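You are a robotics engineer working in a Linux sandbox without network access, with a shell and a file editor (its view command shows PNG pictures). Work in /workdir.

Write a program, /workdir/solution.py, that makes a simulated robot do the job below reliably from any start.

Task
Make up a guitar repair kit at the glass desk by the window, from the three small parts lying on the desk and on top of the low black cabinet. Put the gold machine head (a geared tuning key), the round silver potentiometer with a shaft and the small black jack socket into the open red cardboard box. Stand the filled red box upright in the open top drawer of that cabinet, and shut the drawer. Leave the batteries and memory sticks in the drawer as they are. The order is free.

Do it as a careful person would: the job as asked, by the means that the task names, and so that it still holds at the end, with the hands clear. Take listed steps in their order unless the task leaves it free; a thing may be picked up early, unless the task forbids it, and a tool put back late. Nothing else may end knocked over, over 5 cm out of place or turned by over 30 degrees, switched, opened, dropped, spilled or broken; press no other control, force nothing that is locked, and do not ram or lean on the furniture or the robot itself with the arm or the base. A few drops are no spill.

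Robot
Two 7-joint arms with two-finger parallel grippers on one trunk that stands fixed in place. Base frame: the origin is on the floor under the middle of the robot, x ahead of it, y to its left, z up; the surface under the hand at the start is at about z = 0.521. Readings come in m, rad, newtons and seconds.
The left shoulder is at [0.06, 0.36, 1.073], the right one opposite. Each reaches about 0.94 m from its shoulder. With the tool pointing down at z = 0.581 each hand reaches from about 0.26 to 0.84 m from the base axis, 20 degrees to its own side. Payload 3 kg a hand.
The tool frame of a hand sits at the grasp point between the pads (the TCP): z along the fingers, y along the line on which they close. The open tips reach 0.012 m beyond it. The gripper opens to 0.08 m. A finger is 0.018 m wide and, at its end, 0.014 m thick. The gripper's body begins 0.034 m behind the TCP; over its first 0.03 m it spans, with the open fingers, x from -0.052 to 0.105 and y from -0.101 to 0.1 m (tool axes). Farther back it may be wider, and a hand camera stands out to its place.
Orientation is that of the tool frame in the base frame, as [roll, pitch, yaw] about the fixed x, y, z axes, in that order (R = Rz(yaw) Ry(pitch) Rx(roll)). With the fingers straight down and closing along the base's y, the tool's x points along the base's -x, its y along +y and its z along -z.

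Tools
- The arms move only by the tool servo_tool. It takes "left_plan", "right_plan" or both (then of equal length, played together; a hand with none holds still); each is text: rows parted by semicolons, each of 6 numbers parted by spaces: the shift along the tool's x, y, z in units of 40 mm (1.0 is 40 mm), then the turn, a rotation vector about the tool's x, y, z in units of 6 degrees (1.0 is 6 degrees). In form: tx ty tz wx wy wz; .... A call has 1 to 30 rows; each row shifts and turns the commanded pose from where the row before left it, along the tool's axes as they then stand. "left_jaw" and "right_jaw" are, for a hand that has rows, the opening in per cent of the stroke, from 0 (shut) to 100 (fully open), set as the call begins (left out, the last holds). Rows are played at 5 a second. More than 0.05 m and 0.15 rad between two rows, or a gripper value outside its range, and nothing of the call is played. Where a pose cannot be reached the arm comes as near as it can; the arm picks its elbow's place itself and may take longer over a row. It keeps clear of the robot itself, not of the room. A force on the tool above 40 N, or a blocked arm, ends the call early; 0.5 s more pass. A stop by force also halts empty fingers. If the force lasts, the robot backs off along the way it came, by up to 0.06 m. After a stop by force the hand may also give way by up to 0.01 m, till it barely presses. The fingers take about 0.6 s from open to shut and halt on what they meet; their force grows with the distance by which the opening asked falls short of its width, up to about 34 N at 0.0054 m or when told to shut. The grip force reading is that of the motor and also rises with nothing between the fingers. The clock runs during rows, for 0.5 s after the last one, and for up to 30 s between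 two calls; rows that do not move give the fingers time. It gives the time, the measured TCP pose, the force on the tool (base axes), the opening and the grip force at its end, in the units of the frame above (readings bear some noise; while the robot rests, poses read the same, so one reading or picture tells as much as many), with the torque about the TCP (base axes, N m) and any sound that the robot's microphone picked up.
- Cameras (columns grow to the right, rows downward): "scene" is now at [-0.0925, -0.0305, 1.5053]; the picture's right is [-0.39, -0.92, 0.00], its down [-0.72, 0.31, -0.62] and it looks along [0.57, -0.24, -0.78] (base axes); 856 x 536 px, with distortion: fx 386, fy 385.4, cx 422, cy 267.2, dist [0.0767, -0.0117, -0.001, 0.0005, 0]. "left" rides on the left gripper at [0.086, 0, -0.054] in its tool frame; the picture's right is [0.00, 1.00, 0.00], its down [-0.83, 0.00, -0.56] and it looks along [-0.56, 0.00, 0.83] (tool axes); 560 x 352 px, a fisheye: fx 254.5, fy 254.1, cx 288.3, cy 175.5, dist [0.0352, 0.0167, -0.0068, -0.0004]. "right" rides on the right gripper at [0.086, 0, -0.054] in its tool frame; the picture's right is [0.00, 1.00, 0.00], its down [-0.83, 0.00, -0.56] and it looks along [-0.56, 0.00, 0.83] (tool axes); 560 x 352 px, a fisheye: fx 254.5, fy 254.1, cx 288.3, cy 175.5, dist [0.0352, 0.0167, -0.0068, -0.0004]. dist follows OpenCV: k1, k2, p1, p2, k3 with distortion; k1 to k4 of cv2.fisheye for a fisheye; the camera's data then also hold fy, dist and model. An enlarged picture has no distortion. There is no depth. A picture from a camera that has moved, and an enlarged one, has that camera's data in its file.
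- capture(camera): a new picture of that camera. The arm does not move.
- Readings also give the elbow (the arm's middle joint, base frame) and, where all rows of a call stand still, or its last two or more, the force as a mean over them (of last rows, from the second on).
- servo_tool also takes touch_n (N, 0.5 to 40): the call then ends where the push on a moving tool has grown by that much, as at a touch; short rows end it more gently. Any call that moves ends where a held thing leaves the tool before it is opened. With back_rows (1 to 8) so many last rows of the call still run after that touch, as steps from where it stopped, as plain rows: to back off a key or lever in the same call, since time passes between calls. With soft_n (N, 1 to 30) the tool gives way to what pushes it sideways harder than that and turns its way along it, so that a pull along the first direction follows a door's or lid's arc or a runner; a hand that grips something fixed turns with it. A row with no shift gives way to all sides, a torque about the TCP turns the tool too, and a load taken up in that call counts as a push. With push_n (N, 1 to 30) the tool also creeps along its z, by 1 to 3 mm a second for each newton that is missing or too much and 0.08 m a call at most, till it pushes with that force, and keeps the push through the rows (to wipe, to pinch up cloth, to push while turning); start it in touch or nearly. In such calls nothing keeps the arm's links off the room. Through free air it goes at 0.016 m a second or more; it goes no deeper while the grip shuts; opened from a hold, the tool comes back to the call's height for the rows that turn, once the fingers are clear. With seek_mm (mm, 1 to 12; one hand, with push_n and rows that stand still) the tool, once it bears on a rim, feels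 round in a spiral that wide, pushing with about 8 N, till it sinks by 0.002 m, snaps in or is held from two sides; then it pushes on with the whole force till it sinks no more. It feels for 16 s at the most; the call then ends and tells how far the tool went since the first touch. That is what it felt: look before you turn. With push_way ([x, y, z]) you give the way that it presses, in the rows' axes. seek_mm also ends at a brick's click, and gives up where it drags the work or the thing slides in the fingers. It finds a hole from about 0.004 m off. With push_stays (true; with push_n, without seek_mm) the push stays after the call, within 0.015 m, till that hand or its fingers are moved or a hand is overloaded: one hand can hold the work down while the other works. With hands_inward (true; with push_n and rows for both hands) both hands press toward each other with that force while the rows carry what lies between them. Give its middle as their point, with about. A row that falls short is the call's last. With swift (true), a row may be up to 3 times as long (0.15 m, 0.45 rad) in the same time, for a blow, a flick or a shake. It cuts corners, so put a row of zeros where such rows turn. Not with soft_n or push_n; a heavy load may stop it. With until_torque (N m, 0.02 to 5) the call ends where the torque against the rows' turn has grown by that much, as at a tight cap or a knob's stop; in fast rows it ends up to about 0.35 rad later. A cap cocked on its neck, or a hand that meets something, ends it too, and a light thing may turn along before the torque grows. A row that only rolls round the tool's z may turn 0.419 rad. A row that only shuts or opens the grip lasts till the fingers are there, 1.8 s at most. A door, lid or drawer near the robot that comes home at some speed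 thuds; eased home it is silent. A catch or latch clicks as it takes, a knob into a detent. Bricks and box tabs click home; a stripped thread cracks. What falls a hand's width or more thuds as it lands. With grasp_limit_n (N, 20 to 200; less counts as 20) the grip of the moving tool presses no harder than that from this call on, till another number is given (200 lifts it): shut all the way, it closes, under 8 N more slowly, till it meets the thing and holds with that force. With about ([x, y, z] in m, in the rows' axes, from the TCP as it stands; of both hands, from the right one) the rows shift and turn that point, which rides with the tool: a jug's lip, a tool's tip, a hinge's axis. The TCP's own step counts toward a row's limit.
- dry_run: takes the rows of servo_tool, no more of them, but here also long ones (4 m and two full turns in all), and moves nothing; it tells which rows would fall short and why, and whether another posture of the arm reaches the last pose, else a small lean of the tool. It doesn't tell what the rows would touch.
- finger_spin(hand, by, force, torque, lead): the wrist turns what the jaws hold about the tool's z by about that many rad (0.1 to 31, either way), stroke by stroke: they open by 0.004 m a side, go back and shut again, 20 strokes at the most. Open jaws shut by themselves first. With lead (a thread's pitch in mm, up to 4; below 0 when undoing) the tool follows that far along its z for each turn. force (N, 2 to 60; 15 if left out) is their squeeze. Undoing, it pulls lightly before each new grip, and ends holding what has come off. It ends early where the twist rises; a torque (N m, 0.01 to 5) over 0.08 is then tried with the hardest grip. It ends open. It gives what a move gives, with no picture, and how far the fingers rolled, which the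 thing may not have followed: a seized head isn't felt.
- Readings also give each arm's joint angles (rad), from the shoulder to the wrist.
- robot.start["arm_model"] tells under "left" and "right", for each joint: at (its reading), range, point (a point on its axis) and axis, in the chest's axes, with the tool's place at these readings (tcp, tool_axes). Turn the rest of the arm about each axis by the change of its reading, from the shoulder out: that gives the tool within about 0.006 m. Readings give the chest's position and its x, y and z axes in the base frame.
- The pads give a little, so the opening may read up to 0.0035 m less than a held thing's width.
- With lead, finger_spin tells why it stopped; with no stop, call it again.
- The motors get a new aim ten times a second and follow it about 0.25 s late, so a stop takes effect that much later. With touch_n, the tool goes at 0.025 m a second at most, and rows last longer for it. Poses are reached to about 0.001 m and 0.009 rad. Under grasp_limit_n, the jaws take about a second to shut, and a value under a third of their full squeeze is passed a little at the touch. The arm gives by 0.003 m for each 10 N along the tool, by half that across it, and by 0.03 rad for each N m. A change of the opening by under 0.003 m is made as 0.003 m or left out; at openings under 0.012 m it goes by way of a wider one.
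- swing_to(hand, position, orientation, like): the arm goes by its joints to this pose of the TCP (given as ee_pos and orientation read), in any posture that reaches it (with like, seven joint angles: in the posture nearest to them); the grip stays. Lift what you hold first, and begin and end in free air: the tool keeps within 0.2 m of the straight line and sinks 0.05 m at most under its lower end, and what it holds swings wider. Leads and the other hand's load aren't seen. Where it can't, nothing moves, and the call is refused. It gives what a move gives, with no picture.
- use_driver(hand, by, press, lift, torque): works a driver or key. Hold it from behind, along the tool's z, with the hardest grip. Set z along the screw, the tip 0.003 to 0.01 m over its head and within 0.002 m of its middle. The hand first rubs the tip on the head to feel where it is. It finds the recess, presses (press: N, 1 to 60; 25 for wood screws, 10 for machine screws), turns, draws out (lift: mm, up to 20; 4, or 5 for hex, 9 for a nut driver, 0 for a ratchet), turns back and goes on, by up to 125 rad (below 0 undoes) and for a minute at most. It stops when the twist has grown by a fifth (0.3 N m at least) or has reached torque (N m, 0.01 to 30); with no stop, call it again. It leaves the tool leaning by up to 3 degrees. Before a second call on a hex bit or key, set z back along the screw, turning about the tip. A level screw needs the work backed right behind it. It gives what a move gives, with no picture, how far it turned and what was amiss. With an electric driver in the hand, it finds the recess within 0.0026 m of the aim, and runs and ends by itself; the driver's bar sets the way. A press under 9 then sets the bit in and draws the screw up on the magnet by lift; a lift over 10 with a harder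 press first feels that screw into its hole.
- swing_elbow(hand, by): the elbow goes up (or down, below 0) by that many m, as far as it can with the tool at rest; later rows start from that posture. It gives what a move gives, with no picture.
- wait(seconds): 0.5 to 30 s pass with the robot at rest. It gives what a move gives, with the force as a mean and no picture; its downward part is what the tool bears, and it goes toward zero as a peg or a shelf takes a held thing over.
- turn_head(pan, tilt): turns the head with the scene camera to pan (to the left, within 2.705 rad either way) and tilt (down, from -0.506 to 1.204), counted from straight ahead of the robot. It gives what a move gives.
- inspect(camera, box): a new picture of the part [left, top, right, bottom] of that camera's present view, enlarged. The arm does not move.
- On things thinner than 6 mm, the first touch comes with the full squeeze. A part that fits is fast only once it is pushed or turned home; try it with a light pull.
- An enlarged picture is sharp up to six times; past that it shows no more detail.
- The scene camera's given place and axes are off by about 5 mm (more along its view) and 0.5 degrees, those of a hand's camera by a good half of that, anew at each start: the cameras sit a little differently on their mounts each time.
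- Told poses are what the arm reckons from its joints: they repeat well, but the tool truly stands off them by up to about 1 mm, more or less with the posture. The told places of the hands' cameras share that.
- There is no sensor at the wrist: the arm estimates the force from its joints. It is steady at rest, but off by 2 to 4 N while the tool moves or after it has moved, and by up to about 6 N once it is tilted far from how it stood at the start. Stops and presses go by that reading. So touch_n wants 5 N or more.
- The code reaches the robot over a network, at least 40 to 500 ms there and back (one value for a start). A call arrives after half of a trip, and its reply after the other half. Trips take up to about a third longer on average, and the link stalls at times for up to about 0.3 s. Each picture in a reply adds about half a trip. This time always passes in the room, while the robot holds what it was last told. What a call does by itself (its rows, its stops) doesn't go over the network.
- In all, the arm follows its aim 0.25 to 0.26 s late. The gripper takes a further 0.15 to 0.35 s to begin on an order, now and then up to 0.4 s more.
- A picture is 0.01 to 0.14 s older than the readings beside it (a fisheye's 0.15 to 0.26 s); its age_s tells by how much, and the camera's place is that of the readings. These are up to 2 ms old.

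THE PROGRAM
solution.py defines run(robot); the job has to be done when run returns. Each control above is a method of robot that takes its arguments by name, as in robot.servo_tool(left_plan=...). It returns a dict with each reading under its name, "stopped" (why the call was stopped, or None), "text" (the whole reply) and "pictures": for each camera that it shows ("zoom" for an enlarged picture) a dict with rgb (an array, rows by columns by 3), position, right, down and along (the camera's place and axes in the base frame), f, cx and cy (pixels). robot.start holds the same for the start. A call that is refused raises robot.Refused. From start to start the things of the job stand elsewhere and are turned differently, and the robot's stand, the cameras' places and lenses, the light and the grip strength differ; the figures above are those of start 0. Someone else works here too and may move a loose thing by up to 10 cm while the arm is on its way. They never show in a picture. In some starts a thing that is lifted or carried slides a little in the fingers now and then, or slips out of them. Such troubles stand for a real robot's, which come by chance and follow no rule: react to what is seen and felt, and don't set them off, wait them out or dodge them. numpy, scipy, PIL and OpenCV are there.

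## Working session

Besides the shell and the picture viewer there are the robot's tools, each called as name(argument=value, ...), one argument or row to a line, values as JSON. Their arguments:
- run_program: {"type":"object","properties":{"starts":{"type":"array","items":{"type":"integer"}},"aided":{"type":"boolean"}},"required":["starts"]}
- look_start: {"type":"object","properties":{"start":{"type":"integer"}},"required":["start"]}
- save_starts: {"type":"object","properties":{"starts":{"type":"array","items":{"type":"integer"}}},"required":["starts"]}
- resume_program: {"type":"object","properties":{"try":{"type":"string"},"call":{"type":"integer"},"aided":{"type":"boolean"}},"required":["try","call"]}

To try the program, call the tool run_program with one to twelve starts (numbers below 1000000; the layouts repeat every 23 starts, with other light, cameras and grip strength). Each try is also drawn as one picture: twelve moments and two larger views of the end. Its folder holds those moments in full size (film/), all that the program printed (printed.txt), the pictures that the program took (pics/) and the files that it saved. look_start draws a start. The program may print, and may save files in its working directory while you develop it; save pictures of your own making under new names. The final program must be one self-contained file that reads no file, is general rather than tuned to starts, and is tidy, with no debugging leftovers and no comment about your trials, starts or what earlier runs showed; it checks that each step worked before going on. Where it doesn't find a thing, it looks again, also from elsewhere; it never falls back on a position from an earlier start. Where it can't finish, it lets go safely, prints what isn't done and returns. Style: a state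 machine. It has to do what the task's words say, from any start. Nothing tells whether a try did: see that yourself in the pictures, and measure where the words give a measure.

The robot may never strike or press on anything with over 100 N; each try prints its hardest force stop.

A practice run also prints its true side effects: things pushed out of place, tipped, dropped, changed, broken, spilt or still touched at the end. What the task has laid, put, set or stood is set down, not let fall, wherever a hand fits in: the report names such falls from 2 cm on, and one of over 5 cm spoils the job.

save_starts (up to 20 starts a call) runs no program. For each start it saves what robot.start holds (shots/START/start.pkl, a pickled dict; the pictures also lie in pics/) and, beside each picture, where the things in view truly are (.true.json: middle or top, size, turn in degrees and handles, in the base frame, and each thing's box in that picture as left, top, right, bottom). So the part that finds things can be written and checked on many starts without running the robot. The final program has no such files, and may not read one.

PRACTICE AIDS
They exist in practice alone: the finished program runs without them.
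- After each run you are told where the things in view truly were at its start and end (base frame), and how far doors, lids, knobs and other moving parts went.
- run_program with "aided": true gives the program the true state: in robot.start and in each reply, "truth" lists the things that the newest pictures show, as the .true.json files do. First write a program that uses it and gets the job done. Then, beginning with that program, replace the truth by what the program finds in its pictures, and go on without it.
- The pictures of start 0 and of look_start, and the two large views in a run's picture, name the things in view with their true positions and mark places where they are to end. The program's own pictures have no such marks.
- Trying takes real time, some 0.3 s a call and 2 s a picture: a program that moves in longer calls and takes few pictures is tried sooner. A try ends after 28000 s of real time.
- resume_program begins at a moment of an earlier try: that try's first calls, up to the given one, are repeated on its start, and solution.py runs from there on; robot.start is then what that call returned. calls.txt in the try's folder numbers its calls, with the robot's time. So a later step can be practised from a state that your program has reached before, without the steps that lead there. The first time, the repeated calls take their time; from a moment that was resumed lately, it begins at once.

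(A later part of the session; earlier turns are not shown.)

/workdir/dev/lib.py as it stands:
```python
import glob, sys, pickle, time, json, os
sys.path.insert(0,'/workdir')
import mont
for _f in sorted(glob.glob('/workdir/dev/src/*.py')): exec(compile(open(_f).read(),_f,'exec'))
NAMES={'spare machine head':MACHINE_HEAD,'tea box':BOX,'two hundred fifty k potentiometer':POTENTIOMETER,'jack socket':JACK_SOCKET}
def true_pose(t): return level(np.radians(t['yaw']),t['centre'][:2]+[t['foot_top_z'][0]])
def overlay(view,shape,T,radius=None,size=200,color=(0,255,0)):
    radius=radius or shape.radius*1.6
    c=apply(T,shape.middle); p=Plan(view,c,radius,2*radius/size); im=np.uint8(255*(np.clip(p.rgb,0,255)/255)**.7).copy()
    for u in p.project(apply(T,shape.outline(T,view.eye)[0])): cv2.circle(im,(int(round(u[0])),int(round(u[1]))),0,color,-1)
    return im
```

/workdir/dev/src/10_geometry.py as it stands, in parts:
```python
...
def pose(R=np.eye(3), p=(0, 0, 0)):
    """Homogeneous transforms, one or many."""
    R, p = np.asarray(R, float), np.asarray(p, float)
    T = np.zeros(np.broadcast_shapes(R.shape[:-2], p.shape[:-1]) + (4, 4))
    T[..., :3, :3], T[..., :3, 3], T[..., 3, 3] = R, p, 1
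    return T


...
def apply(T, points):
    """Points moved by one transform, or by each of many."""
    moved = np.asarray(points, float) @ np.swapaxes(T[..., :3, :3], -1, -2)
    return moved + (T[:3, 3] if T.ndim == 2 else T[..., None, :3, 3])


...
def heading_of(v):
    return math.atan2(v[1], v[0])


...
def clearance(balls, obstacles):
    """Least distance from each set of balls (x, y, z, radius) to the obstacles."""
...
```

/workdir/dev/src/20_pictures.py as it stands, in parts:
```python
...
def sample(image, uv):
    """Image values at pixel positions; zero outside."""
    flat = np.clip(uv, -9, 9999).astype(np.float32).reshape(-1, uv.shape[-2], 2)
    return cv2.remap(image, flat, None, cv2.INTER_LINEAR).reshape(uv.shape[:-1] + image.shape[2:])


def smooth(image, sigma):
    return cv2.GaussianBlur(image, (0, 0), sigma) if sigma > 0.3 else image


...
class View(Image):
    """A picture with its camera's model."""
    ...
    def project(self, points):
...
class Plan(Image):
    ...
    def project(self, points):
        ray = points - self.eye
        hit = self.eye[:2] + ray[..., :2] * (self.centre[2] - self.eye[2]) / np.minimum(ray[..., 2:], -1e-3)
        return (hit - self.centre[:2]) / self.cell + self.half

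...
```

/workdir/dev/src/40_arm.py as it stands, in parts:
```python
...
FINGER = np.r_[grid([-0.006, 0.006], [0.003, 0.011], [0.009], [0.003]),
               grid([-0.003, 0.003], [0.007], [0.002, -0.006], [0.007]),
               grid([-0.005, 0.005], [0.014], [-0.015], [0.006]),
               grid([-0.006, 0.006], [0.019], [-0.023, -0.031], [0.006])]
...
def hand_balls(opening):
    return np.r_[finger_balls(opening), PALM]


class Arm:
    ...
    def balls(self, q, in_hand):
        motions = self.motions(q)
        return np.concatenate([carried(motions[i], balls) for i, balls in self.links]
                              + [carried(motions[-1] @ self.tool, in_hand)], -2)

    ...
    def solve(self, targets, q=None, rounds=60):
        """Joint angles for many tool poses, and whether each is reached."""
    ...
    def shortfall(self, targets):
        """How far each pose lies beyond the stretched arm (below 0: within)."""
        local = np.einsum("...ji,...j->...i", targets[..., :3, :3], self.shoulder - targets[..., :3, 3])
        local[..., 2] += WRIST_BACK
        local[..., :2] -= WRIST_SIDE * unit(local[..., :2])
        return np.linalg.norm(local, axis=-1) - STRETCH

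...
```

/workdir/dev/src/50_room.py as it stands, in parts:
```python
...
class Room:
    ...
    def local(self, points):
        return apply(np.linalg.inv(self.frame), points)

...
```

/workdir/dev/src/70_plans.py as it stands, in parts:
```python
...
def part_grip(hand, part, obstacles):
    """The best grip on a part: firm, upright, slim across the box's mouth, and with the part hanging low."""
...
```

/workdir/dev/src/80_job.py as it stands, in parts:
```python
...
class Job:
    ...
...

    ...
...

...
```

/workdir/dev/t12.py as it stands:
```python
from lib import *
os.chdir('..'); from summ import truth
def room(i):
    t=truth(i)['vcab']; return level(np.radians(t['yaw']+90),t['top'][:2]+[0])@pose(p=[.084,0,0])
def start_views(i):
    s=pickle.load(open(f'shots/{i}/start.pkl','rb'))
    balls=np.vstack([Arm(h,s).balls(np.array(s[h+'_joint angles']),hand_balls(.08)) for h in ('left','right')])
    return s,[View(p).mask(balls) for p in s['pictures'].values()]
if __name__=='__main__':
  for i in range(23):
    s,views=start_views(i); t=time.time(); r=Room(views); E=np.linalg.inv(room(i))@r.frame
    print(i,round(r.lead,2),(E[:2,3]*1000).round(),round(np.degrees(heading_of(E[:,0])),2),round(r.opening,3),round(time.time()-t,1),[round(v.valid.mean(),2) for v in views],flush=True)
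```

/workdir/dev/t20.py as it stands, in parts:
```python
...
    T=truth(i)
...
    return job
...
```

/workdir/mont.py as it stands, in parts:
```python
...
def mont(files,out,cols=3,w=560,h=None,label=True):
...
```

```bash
        print("Not done: " + "; ".join(undone) + "." if undone else "The kit is in the drawer and the drawer is shut.")

    # ---- looking

    def missing(self):
        return [thing for thing in (self.box, *self.parts) if thing.pose is None and not thing.packed and not thing.given_up]

    def tiles_by_promise(self):
        """The tiles, first those near where a missing thing last was and those near the robot."""
        hints = [thing.spot for thing in self.missing() if thing.spot is not None] or [hand.shoulder for hand in self.hands]
        return sorted(self.room.tiles(), key=lambda tile: min(np.linalg.norm(tile - hint) for hint in hints))

    def scan(self, view, centre):
        """Search a view of the surface round `centre` for the missing things."""
        if self.box in self.missing():
            plan = Plan(view, centre + 0.04 * UP, TILE, 0.003)
            self.identify([self.box], view, plan.peaks(smooth(redness(plan.rgb) * plan.valid, 8), 0.1, 0.08), centre[2], 0.07)
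        if set(self.parts) & set(self.missing()):
            plan = Plan(view, centre + 0.008 * UP, TILE, 0.0008)
            self.identify(self.parts, view, plan.peaks(plan.clutter(), 0.04, 0.1), centre[2], 0.028)

    def identify(self, things, view, spots, height, span):
        spots = spots * [1, 1, 0] + height * UP
        spots = spots[(self.room.inset(spots, height) > -span / 3) & in_sight(view.eye, spots + 0.008 * UP, self.scenery())]
        for spot in spots[:5]:
            wanted = [thing for thing in things if thing in self.missing()]
            if not wanted:
                return
            score, T, thing = max(((*thing.shape.match(view, spot, span, thing.rests), thing) for thing in wanted),
                                  key=lambda found: found[0])
            if score > SURE:
                thing.found_at(T)
            elif score > thing.guess[0] and all(np.linalg.norm(T[:3, 3] - empty) > 0.04 for empty in thing.empty_spots):
                thing.guess = score, T

    def scan_by_hand(self, spot, tried):
        for hand in self.nearest_hands(spot):
            if self.move_to_see(hand, spot, 0.28, tried):
                return self.scan(self.machine.picture_of(spot, TILE, hand), spot)

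    def move_to_see(self, hand, spot, distance, tried):
        posture = vantage(hand, spot, distance, self.scenery(), tried)
        if posture is not None:
            self.clear_for(hand)
            hand.set_jaws(JAW_STROKE)
            hand.travel(posture, self.obstacles(hand))
            tried.append(hand.camera().eye)
        return posture is not None

    def look_at(self, thing, hand):
        """Measure a thing's pose from where the hand is; if it has gone, look round about."""
        spot, span = thing.spot, 0.04 if thing is self.box else 0.03
        view = self.machine.picture_of(spot, thing.shape.radius + span, hand)
        score, T = thing.shape.match(view, spot, span, thing.rests)
        thing.pose, thing.guess = None, (score, T)
        if score < SURE:
            self.scan(self.machine.capture(hand.name), spot)
        if thing.pose is None and thing.guess[0] > LIKELY:
            thing.found_at(thing.guess[1])
        if thing.pose is None:
            thing.empty_spots.append(spot)
            raise Setback(f"the {thing.name} is not where it was")

    def view_drawer(self, hand):
        """Measure anew where the cabinet stands and how far its drawer is open."""
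        room = self.room
        if self.move_to_see(hand, apply(room.frame, [-room.opening / 2 - 0.03, 0, FRONT_Z]), 0.28, []):
            self.machine.act("wait", seconds=0.5)
            view = self.machine.capture(hand.name)
            room.refine([view], 0.008)
            room.opening = room.measure_drawer([view])

    # ---- places and obstacles

    def scenery(self, *without, drawer=True):
        """Everything that an arm must keep clear of, but for the other arm and the given things."""
        held = [hand.load.thing for hand in self.hands if hand.load]
        things = [thing.obstacle() for thing in (self.box, *self.parts) if thing.pose is not None and thing not in (*without, *held)]
        bases = [capsule(hand.shoulder - 0.4 * UP, hand.shoulder - 0.13 * UP, 0.075) for hand in self.hands]
        return (grown(self.room.fixtures(), 0.012) + self.room.furniture() + self.room.drawer() * drawer
                + grown(things, 0.008) + PLATFORM + bases)

    def obstacles(self, hand, *without):
        other = self.other(hand)
        return self.scenery(*without) + other.skeleton(other.joints)

    def other(self, hand):
        return self.hands[hand is self.hands[0]]

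    def nearest_hands(self, spot):
        return sorted(self.hands, key=lambda hand: np.linalg.norm(spot - hand.shoulder))

    def drawer_places(self):
        """Poses of the box in the free front part of the drawer, the neatest first."""
        x, y, headings = grid([0, 0.025, -0.025], [0, 0.03, -0.03], np.radians([0, 180, 90, 270, 45, 135, 225, 315])).T
        places = self.room.frame @ level(headings, np.c_[x + 0.15 - self.room.opening, y, np.full_like(x, DRAWER_Z)])
        return places[[self.in_drawer(T, 0.02) for T in places]]

    def in_drawer(self, T, margin=-0.005):
        return bool(self.room.inset(apply(T, BOX.corners), DRAWER_Z).min() > margin)

    def staging_places(self, needs):
        """Free poses for the box on the desk that serve all these hands, the easiest for them first."""
        x, y, headings = grid(np.arange(-0.07, 0.2, 0.03), np.arange(0.29, 0.9, 0.04), np.arange(6) * np.pi / 6).T
        places = self.room.frame @ level(headings, np.c_[x, y, np.full_like(x, DESK_Z)])
        others = self.room.fixtures() + [part.obstacle() for part in self.parts if part.pose is not None]
        outline = apply(places, BOX.points[::8])
        places = places[(self.room.inset(outline, DESK_Z).min(1) > 0.03) & (clearance(np.insert(outline, 3, 0, axis=2), others) > 0.07)]
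        strain = np.max([np.linalg.norm(places[:, :3, 3] - hand.shoulder, axis=1) for hand, _ in needs], 0)
        places = places[np.argsort(np.maximum(strain, 0.68) + 0.1 * np.linalg.norm(places[:, :3, 3] - self.box.spot, axis=1))[:40]]
        for hand, headings in needs:
            places = places[serves(hand, places, headings, self.scenery(self.box))] if len(places) else places
        return np.stack([places, places @ level(np.pi, [0, 0, 0])], 1).reshape(-1, 4, 4)

    # ---- moving

    def park(self, *hands):
        """Fold the arms away to their own sides."""
        for hand in hands:
            bearings = hand.side * np.radians([50, 40, 60, 30, 70, 20])
            poses = pose(tool_axes(bearings), hand.shoulder + np.c_[0.38 * np.cos(bearings), 0.38 * np.sin(bearings), np.full(6, 0.03)])
            q, room = hand.workable(poses[:, None], hand.bulk(), self.scenery())
            if hand.effort(q).min() > 0.1:
                hand.travel(q[np.minimum(room, 0.05).argmax()], self.obstacles(hand))

    def clear_for(self, hand):
        self.park(self.other(hand))

    @staticmethod
    def is_at(hand, T):
        return gap(hand.pose, T) < 0.025 and swivel(hand.pose, T) < 0.3

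    def hover_over(self, hand, thing, plan):
        """Go over a thing and look, until the grip planned from the last look starts where the hand is."""
        self.clear_for(hand)
        grip = plan()
        if grip is None and self.move_to_see(hand, thing.spot, 0.2, []):
            self.look_at(thing, hand)
            grip = plan()
        for _ in range(5):
            if grip is None:
                break
            hand.set_jaws(grip.opening)
            hand.travel(grip.posture, self.obstacles(hand))
            self.look_at(thing, hand)
            grip = plan()
            if grip and self.is_at(hand, grip.hover):
                return grip
        thing.failed_grips.append(hand.pose)
        thing.given_up = len(thing.failed_grips) > 4
        raise Setback(f"the {hand.name} hand has no grip on the {thing.name}")

    def take(self, hand, thing, grip):
        """Go down round a thing and shut the jaws on it."""
        hand.move(grip.hover, 0.01, **{f"{hand.name}_jaw": 100 * grip.opening / JAW_STROKE})
        hand.way_out = grip.hover
        hand.move(grip.pose, 0.005, touch_n=8)
        arrived = gap(hand.pose, grip.pose) < 0.004
        if arrived:
            hand.set_jaws(0, grasp_limit_n=25 if thing is self.box else 200)
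        if not arrived or hand.opening < 0.002 or abs(hand.opening - grip.width) > 0.006:
            hand.set_jaws(grip.opening)
            thing.failed_grips.append(grip.pose)
            thing.may_have_fallen()
            raise Setback(f"the fingers {'missed' if arrived else 'met something above'} the {thing.name}")
        hand.load = Load(thing, hand.pose, grip)

    def check_load(self, hand):
        """If the load has gone, note where it may have landed."""
        if not hand.holds():
            thing, hand.load = hand.load.thing, None
            thing.spot = self.room.under(hand.pose[:3, 3])
            thing.may_have_fallen()
            raise Setback(f"the {thing.name} slipped from the fingers")

    def haul(self, hand, poses):
        stopped = hand.follow(poses)
        self.check_load(hand)
        if stopped or gap(hand.pose, poses[-1]) > 0.01:
            raise Setback(f"the {hand.name} hand was held up with the {hand.load.thing.name}")

    def carry(self, hand, ways):
        """Take the load to the start of the first of these ways that it can be carried to."""
        for way in ways[:8]:
            poses = hand.carriage(hand.joints, way.hover, hand.bulk(), self.obstacles(hand))
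            if poses is not None:
                self.haul(hand, poses)
                return way
        raise Setback(f"there is no way to carry the {hand.load.thing.name}")

    def move_box(self, hand, goals):
        """Take the box across its width and stand it at one of the goals."""
        box = self.box

        def plan():
            obstacles = self.obstacles(hand, box)
            return next((grip for grip in box_grips(hand, box.pose, obstacles)[:12]
                         if set_downs(hand, np.linalg.inv(grip.pose) @ box.pose, goals, obstacles)), None)

        self.take(hand, box, self.hover_over(hand, box, plan))
        self.haul(hand, between(hand.pose, shifted(hand.pose, 0.03 * UP), 0.008))
        hand.way_out = None
        way = self.carry(hand, set_downs(hand, hand.load.seat, goals, self.obstacles(hand)))
        self.set_down(hand, way.pose, JAW_STROKE)
        self.look_at(box, hand)
        if abs(box.spot[2] - DRAWER_Z) < 0.01:
            self.view_drawer(hand)

    def set_down(self, hand, T, opening):
        """Lower the load until it stands, with the tool at about pose T; then let go."""
        thing = hand.load.thing
        hand.way_out = shifted(backed(T, 0.04), 0.05 * UP)
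        hand.move(shifted(T, -0.008 * UP), 0.003, touch_n=6)
        self.check_load(hand)
        thing.found_at(T @ hand.load.seat)
        self.let_go(hand, opening)

    def put_back(self, hand):
        """Return the load to where it was taken, or else lower it where it is."""
        load = hand.load
        if hand.way_out is not None and gap(hand.pose, load.grip.pose) > 0.05:
            hand.move(hand.way_out, 0.01)
        hand.way_out, spot = None, load.grip.pose
        if gap(hand.pose, spot) > 0.02:
            poses = hand.carriage(hand.joints, backed(spot, 0.03), hand.bulk(), self.obstacles(hand))
            if poses is None:
                lowest = apply(hand.pose, load.balls[:, :3])[:, 2].min()
                spot = shifted(hand.pose, (self.room.under(hand.pose[:3, 3])[2] - lowest) * UP)
            else:
                self.haul(hand, poses)
        self.set_down(hand, spot, load.grip.opening)

    def let_go(self, hand, opening):
        """Open the jaws and leave by the way out."""
        hand.load = None
        hand.set_jaws(opening)
        way_out, hand.way_out = hand.way_out, None
        hand.move(way_out, 0.012)


def run(robot):
    Job(robot).run()
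E
sed -i 's/^from functools import cached_property/from dataclasses import dataclass, replace\nfrom functools import cached_property/' src/00_head.py
cat > devtools.py <<'E'
# ---- development only
import pickle, time, builtins, traceback
NAMES={'machine head':'spare machine head','red box':'tea box','potentiometer':'two hundred fifty k potentiometer','jack socket':'jack socket'}
LOG=[]
def note(*a): LOG.append(' '.join(str(x) for x in a))
class Recorder:
    def __init__(self, robot):
        self._robot, self.start, self.Refused, self.calls, self.truth = robot, robot.start, robot.Refused, [], {}
        self.see(robot.start)
    def see(self, r):
        for t in r.get('truth') or []:
            old = self.truth.get(t['name'])
            if old and 'centre' in t and np.abs(np.subtract(old['centre'], t['centre'])).max() > 0.004: note('      truth', t['name'][:8], t['centre'], t.get('yaw'), t.get('tilt'), t.get('now', ''))
            self.truth[t['name']] = t
    def __getattr__(self, name):
        def call(**kw):
            try: r = getattr(self._robot, name)(**kw)
            except self.Refused as e:
                self.calls.append((name, kw, str(e))); note('   #%d REFUSED' % len(self.calls), name, e); raise
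            self.calls.append((name, kw, r)); self.see(r)
            extra = [l[:100] for l in r['text'].split('\n') if 'heard' in l or 'short' in l]
            if r.get('stopped') or extra:
                h = 'left' if 'left_plan' in kw or kw.get('hand') == 'left' else 'right'
                note('   #%d' % len(self.calls), name, str(r.get('stopped'))[:90], extra, r.get(h + '_ee_pos'), r.get(h + '_grip_width'))
            return r
        return call
def run(robot):
    rec = Recorder(robot); t0 = time.time(); job = Job(rec)
    def wrap(name):
        f = getattr(job, name)
        def g(*a):
            note('#%d t=%.0f' % (len(rec.calls), time.time() - t0), name, job.hand.name if job.hand and name in ('pick_part', 'stow_box') else '', job.part.name if name == 'pick_part' else '')
            try: return f(*a)
            except Setback as e: note('   SETBACK', e); raise
        g.__name__ = name; setattr(job, name, g)
    for n in 'survey search stage_box pick_part draw_nearer put_part stow_box shut_drawer recover finish'.split(): wrap(n)
    match = Shape.match
    def m(self, view, spot, span, rests):
        sc, T = match(self, view, spot, span, rests); t = rec.truth.get(NAMES[self.name])
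        if sc > 0.09 or span == 0.03 or span == 0.04:
            mid = apply(T, (self.corners.min(0) + self.corners.max(0)) / 2)
            note('    #%d match' % len(rec.calls), self.name[:7], '%.2f' % sc, 'span', span, mid.round(3), 'up %.2f' % T[2, 2], *(('err', ((mid - t['centre']) * 1000).round(), round((np.degrees(heading_of(T[:, 0])) - t['yaw'] + 90) % 180 - 90)) if t else ()))
        return sc, T
    Shape.match = m
    take = job.take
    def tk(hand, thing, grip):
        try: take(hand, thing, grip)
        finally: note('    #%d take' % len(rec.calls), hand.name, thing.name[:7], grip.pose[:3, 3].round(3), 'tilt %.2f bite %.1f width %.1f got %.1f short %.3f' % (np.arccos(min(1, -grip.pose[2, 2])), grip.bite * 1000, grip.width * 1000, hand.opening * 1000, hand.shortfall(grip.pose)))
    job.take = tk
    vd = job.view_drawer
    def v(hand): vd(hand); note('    drawer', round(job.room.opening, 3), job.room.frame[:2, 3].round(3))
    job.view_drawer = v
    try: job.run()
    except Exception: note(traceback.format_exc()); print('CRASH')
    finally:
        Shape.match = match; note('t=%.0f' % (time.time() - t0))
        open('dev.txt', 'w').write('\n'.join(LOG) + '\n'); LOG.clear()
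        pickle.dump((rec.start, rec.calls), open('rec.pkl', 'wb'))
E
cat > t20.py <<'E'
from t12 import *
class R: Refused=RuntimeError
def setup(i):
    s=pickle.load(open(f'shots/{i}/start.pkl','rb')); r=R(); r.start=s; job=Job(r)
    job.room=Room.__new__(Room); job.room.frame=room(i); job.room.opening=.3
    T=truth(i)
    if i==22: T['jack socket']=dict(centre=[.062,1.017,.758],yaw=67,foot_top_z=[.75])
    for n,sh in NAMES.items():
        [t for t in [job.box]+job.parts if t.shape is sh][0].found_at(true_pose(T[n]))
    return job
if __name__=='__main__':
  for i in range(int(sys.argv[1]),23,2):
    job=setup(i); t=time.time(); st=job.choose(); out=f'{i} {st.__name__} {len(job.goals) if job.goals is not None else ""} {time.time()-t:.1f}s'
    for p in job.parts:
        h=job.nearest_hands(p.spot)[0]; t=time.time(); g=part_grip(h,p,job.scenery(p))
        out+=f' | {h.name[0]} '+(f'tilt {np.arccos(-g.pose[2,2]):.2f} bite {g.bite*1e3:.1f} w {g.width*1e3:.0f} z {(g.pose[2,3]-p.spot[2])*1e3:.0f} o{g.opening*1e3:.0f}' if g else 'NONE')+f' {time.time()-t:.1f}s'
    out+=' | box '+str([len(box_grips(h,job.box.pose,job.scenery(job.box))) for h in job.hands])+' push '+str([drawer_push(h,job.room,job.scenery(job.box,drawer=False)) is not None for h in job.hands])
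    print(out,flush=True)
E
export OMP_NUM_THREADS=1 OPENBLAS_NUM_THREADS=1; (python t20.py 0 > o0.txt 2>&1 & python t20.py 1 > o1.txt 2>&1; wait); cat o0.txt o1.txt | sort -n
```

```text
  out+=f' | {h.name[0]} '+(f'tilt {np.arccos(-g.pose[2,2]):.2f} bite {g.bite*1e3:.1f} w {g.width*1e3:.0f} z {(g.pose[2,3]-p.spot[2])*1e3:.0f} o{g.opening*1e3:.0f}' if g else 'NONE')+f' {time.time()-t:.1f}s'
  out+=f' | {h.name[0]} '+(f'tilt {np.arccos(-g.pose[2,2]):.2f} bite {g.bite*1e3:.1f} w {g.width*1e3:.0f} z {(g.pose[2,3]-p.spot[2])*1e3:.0f} o{g.opening*1e3:.0f}' if g else 'NONE')+f' {time.time()-t:.1f}s'
/workdir/dev/t20.py:16: RuntimeWarning: invalid value encountered in arccos
/workdir/dev/t20.py:16: RuntimeWarning: invalid value encountered in arccos
0 pick_part  0.2s | l tilt 0.00 bite 5.6 w 34 z 16 o56 0.5s | l tilt 0.00 bite 5.6 w 5 z 32 o56 0.8s | r tilt 0.00 bite 7.0 w 5 z 36 o56 0.7s | box [114, 123] push [False, True]
1 stage_box 80 0.3s | l tilt nan bite 5.6 w 34 z 16 o56 0.5s | l tilt 0.00 bite 5.6 w 5 z 32 o56 0.8s | r tilt 0.00 bite 7.0 w 5 z 36 o56 0.7s | box [114, 0] push [False, True]
2 stage_box 2 0.2s | l tilt 0.00 bite 7.0 w 17 z 16 o56 0.4s | l tilt 0.25 bite 4.2 w 5 z 33 o56 0.6s | r tilt 0.25 bite 7.0 w 5 z 36 o56 0.6s | box [54, 0] push [False, True]
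3 stage_box 80 0.5s | l tilt 0.25 bite 7.0 w 17 z 17 o56 0.4s | l tilt 0.00 bite 5.6 w 5 z 32 o56 0.9s | r tilt 0.00 bite 7.0 w 5 z 36 o56 0.7s | box [74, 137] push [False, True]
4 pick_part  0.2s | l tilt 0.00 bite 7.0 w 17 z 16 o56 0.5s | l tilt 0.00 bite 5.6 w 5 z 32 o56 0.7s | r tilt 0.00 bite 7.0 w 5 z 36 o56 0.7s | box [140, 123] push [False, True]
5 pick_part  0.2s | l tilt 0.25 bite 7.0 w 17 z 17 o56 0.4s | l tilt 0.00 bite 5.6 w 5 z 32 o56 0.8s | r NONE 0.6s | box [140, 140] push [False, True]
6 stage_box 80 0.4s | l tilt 0.00 bite 7.0 w 17 z 16 o56 0.4s | l tilt 0.00 bite 5.6 w 5 z 32 o56 0.9s | r tilt 0.25 bite 7.0 w 5 z 36 o56 0.6s | box [74, 140] push [False, True]
7 stage_box 20 0.3s | l tilt 0.00 bite 7.0 w 17 z 16 o56 0.5s | l tilt 0.00 bite 5.6 w 5 z 32 o56 0.8s | r tilt 0.50 bite 7.0 w 5 z 34 o56 0.6s | box [135, 106] push [False, True]
8 stage_box 20 0.3s | l tilt 0.90 bite 4.2 w 32 z 17 o56 0.3s | l tilt nan bite 5.6 w 5 z 32 o56 0.7s | r tilt 0.50 bite 7.0 w 5 z 34 o56 0.5s | box [46, 32] push [False, True]
9 stage_box 80 0.4s | l tilt 0.25 bite 7.0 w 17 z 17 o56 0.4s | l tilt 0.00 bite 5.6 w 5 z 32 o56 0.8s | r tilt 0.50 bite 7.0 w 5 z 32 o56 0.6s | box [131, 23] push [False, True]
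10 pick_part  0.2s | l tilt 0.00 bite 7.0 w 17 z 16 o56 0.5s | l tilt 0.00 bite 5.6 w 5 z 32 o56 0.8s | r tilt 0.25 bite 7.0 w 5 z 35 o56 0.6s | box [136, 96] push [False, True]
11 stage_box 20 0.2s | l tilt 0.80 bite 0.5 w 28 z 25 o56 0.3s | l tilt 0.00 bite 5.6 w 5 z 32 o56 0.8s | r tilt 0.70 bite 6.9 w 5 z 32 o56 0.5s | box [92, 2] push [False, True]
12 pick_part  0.2s | l tilt 0.70 bite 7.0 w 17 z 17 o56 0.3s | l tilt 0.00 bite 5.6 w 5 z 32 o56 0.8s | r tilt 0.50 bite 2.7 w 5 z 36 o56 0.6s | box [140, 140] push [False, True]
13 pick_part  0.2s | l tilt 0.00 bite 7.0 w 17 z 16 o56 0.5s | l tilt 0.00 bite 5.6 w 5 z 32 o56 0.7s | r tilt 0.00 bite 7.0 w 5 z 36 o56 0.7s | box [127, 123] push [False, True]
14 stage_box 80 0.3s | l tilt 0.70 bite 5.6 w 32 z 18 o56 0.2s | l tilt 0.00 bite 5.6 w 5 z 32 o56 0.8s | r tilt 0.00 bite 7.0 w 5 z 36 o56 0.7s | box [40, 66] push [False, True]
15 stage_box 80 0.3s | l tilt 0.00 bite 7.0 w 17 z 16 o56 0.4s | l tilt 0.00 bite 5.6 w 5 z 32 o56 0.8s | r NONE 0.7s | box [74, 23] push [False, True]
16 pick_part  0.3s | l tilt 0.00 bite 7.0 w 17 z 16 o56 0.5s | l tilt 0.00 bite 5.6 w 5 z 32 o56 0.8s | l NONE 0.4s | box [133, 30] push [False, False]
17 pick_part  0.2s | l tilt 0.25 bite 7.0 w 17 z 17 o56 0.4s | l tilt 0.25 bite 4.2 w 5 z 33 o56 0.7s | r tilt 0.25 bite 7.0 w 5 z 36 o56 0.6s | box [140, 136] push [False, True]
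18 pick_part  0.2s | l tilt 0.00 bite 7.0 w 17 z 16 o56 0.4s | l tilt 0.00 bite 5.6 w 5 z 32 o56 0.8s | r tilt 0.00 bite 7.0 w 5 z 36 o56 0.7s | box [140, 135] push [False, True]
19 stage_box 80 0.3s | l tilt 0.50 bite 7.0 w 17 z 17 o56 0.4s | l tilt 0.80 bite 0.8 w 5 z 30 o56 0.4s | r tilt 0.25 bite 7.0 w 5 z 36 o56 0.5s | box [66, 0] push [False, True]
20 stage_box 80 0.4s | l tilt 0.00 bite 7.0 w 17 z 16 o56 0.5s | l tilt 0.00 bite 5.6 w 5 z 32 o56 0.7s | r tilt 0.25 bite 7.0 w 5 z 33 o56 0.5s | box [74, 138] push [False, True]
21 stage_box 12 0.4s | l tilt 0.50 bite 7.0 w 17 z 17 o56 0.4s | l tilt 0.00 bite 5.6 w 5 z 32 o56 0.8s | r tilt 0.00 bite 7.0 w 5 z 36 o56 0.6s | box [2, 135] push [False, True]
22 pick_part  0.2s | l tilt 0.00 bite 7.0 w 17 z 16 o56 0.5s | l tilt 0.00 bite 5.6 w 5 z 32 o56 0.6s | l tilt 0.50 bite 7.0 w 5 z 34 o56 0.7s | box [127, 0] push [True, False]
```

```bash
cd /workdir/dev; export OMP_NUM_THREADS=1 OPENBLAS_NUM_THREADS=1; cat > t21.py <<'E'
from t20 import *
for i,k in ((5,2),(15,2),(16,2),(12,2),(11,0),(8,0),(0,0),(19,1)):
    job=setup(i); p=job.parts[k]; h=job.nearest_hands(p.spot)[0]
    g=part_grip(h,p,[])
    if not g: print(i,'none even without'); continue
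    q=h.solve(g.pose[None],g.posture)[0][0]
    obs=job.scenery(p); out=[]
    for name,qq in (('hover',g.posture),('grip',q)):
        B=h.balls(qq,hand_balls(g.opening))
        for j,o in enumerate(obs):
            c=clearance(B[:,None],[o])
            if c.min()<.004: out.append((name,j,round(c.min(),3),int(c.argmin()),job.room.local(B[c.argmin(),:3]).round(3).tolist()))
    print(i,job.room.local(p.spot).round(3),f'tilt {np.arccos(min(1,-g.pose[2,2])):.2f} hd {np.degrees(heading_of(g.pose[:,2])):.0f} bite {g.bite*1e3:.1f} w {g.width*1e3:.0f} short {h.shortfall(g.pose):.3f}',out)
print(len(h.links[0][1]),len(h.links[1][1]),len(FINGER))
E
python t21.py
```

```text
5 [ 0.228 -0.163  0.69 ] tilt 0.70 hd -20 bite 6.9 w 5 short -0.000 [('hover', 7, np.float64(-0.001), 90, [0.082, -0.199, 0.867]), ('hover', 8, np.float64(-0.004), 59, [0.101, -0.22, 0.819]), ('grip', 8, np.float64(-0.031), 76, [0.172, -0.246, 0.766]), ('grip', 9, np.float64(0.003), 76, [0.172, -0.246, 0.766])]
15 [ 0.234 -0.035  0.69 ] tilt 0.50 hd -37 bite 7.0 w 5 short -0.004 [('grip', 5, np.float64(-0.017), 93, [0.252, -0.028, 0.794])]
16 none even without
12 [0.247 0.035 0.69 ] tilt 0.50 hd -24 bite 7.0 w 5 short -0.008 [('grip', 5, np.float64(-0.001), 91, [0.253, 0.025, 0.794])]
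11 [0.127 0.659 0.75 ] tilt 0.25 hd -3 bite 7.0 w 17 short -0.011 [('grip', 21, np.float64(-0.038), 60, [0.097, 0.567, 0.806])]
8 [0.187 0.671 0.75 ] tilt 0.90 hd 24 bite 4.2 w 32 short -0.001 [('grip', 12, np.float64(0.004), 91, [0.11, 0.652, 0.767])]
0 [0.094 0.578 0.75 ] tilt 0.00 hd 0 bite 7.0 w 17 short -0.051 [('grip', 12, np.float64(0.004), 18, [0.076, 0.614, 0.757]), ('grip', 21, np.float64(-0.005), 77, [0.119, 0.502, 0.834])]
19 [0.156 0.592 0.75 ] tilt 0.80 hd -3 bite 0.8 w 5 short -0.001 [('grip', 22, np.float64(0.002), 19, [0.139, 0.558, 0.777])]
5 8 14
```

```bash
cd /workdir/dev; export OMP_NUM_THREADS=1 OPENBLAS_NUM_THREADS=1; cat > t22.py <<'E'
from t12 import *
views=[]
for i in range(23):
    s,vs=start_views(i); views+=[(v,room(i)) for v in vs]
T,log=pickle.load(open('runs/005_start1/log.pkl','rb'))
views+=[(View(l[2]),room(1)) for l in log]
ims=[]
for z in (.695,.72,.76,.80,.85,.90,.94,.97):
    g=np.arange(-.12,.12,.002); X,Y=np.meshgrid(g+.335,g-.03); P=np.dstack([X,Y,0*X+z]); n=0; hit=0
    for v,M in views:
        uv=v.project(apply(M,P)); c=sample(smooth(np.float32(v.rgb),1),uv); ok=sample(np.float32(v.valid),uv)>.99
        r,gg,b=c[...,0]+3,c[...,1]+3,c[...,2]+3
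        ter=(r/gg>1.17)&(r/gg<1.75)&(r/b>1.35)&(gg>b)
        if ok[60,60] and ter[55:65,55:65].mean()>.6: n=n+ok; hit=hit+(ter&ok)
    f=hit/np.maximum(n,1); m=f>.85; lab,k=ndimage.label(m); m=lab==max(lab[60,60],1)
    print(z,np.max(n),[round(float(a),3) for a in (X[m].min(),X[m].max(),Y[m].min(),Y[m].max())] if m.any() else None)
    ims.append(np.uint8(255*np.dstack([f,f*m,f])**2))
mont.mont(ims,'pics/m.png',8,180,180)
E
python t22.py
```

```text
0.695 71 [0.305, 0.453, -0.118, 0.006]
0.72 69 [0.281, 0.453, -0.116, 0.014]
0.76 64 [0.243, 0.453, -0.122, 0.02]
0.8 62 [0.221, 0.453, -0.12, 0.024]
0.85 59 [0.217, 0.445, -0.112, 0.024]
0.9 57 [0.221, 0.371, -0.092, 0.022]Traceback (most recent call last):
  File "/workdir/dev/t22.py", line 15, in <module>
    f=hit/np.maximum(n,1); m=f>.85; lab,k=ndimage.label(m); m=lab==max(lab[60,60],1)
                                                                       ~~~^^^^^^^
IndexError: too many indices for array: array is 0-dimensional, but 2 were indexed
```

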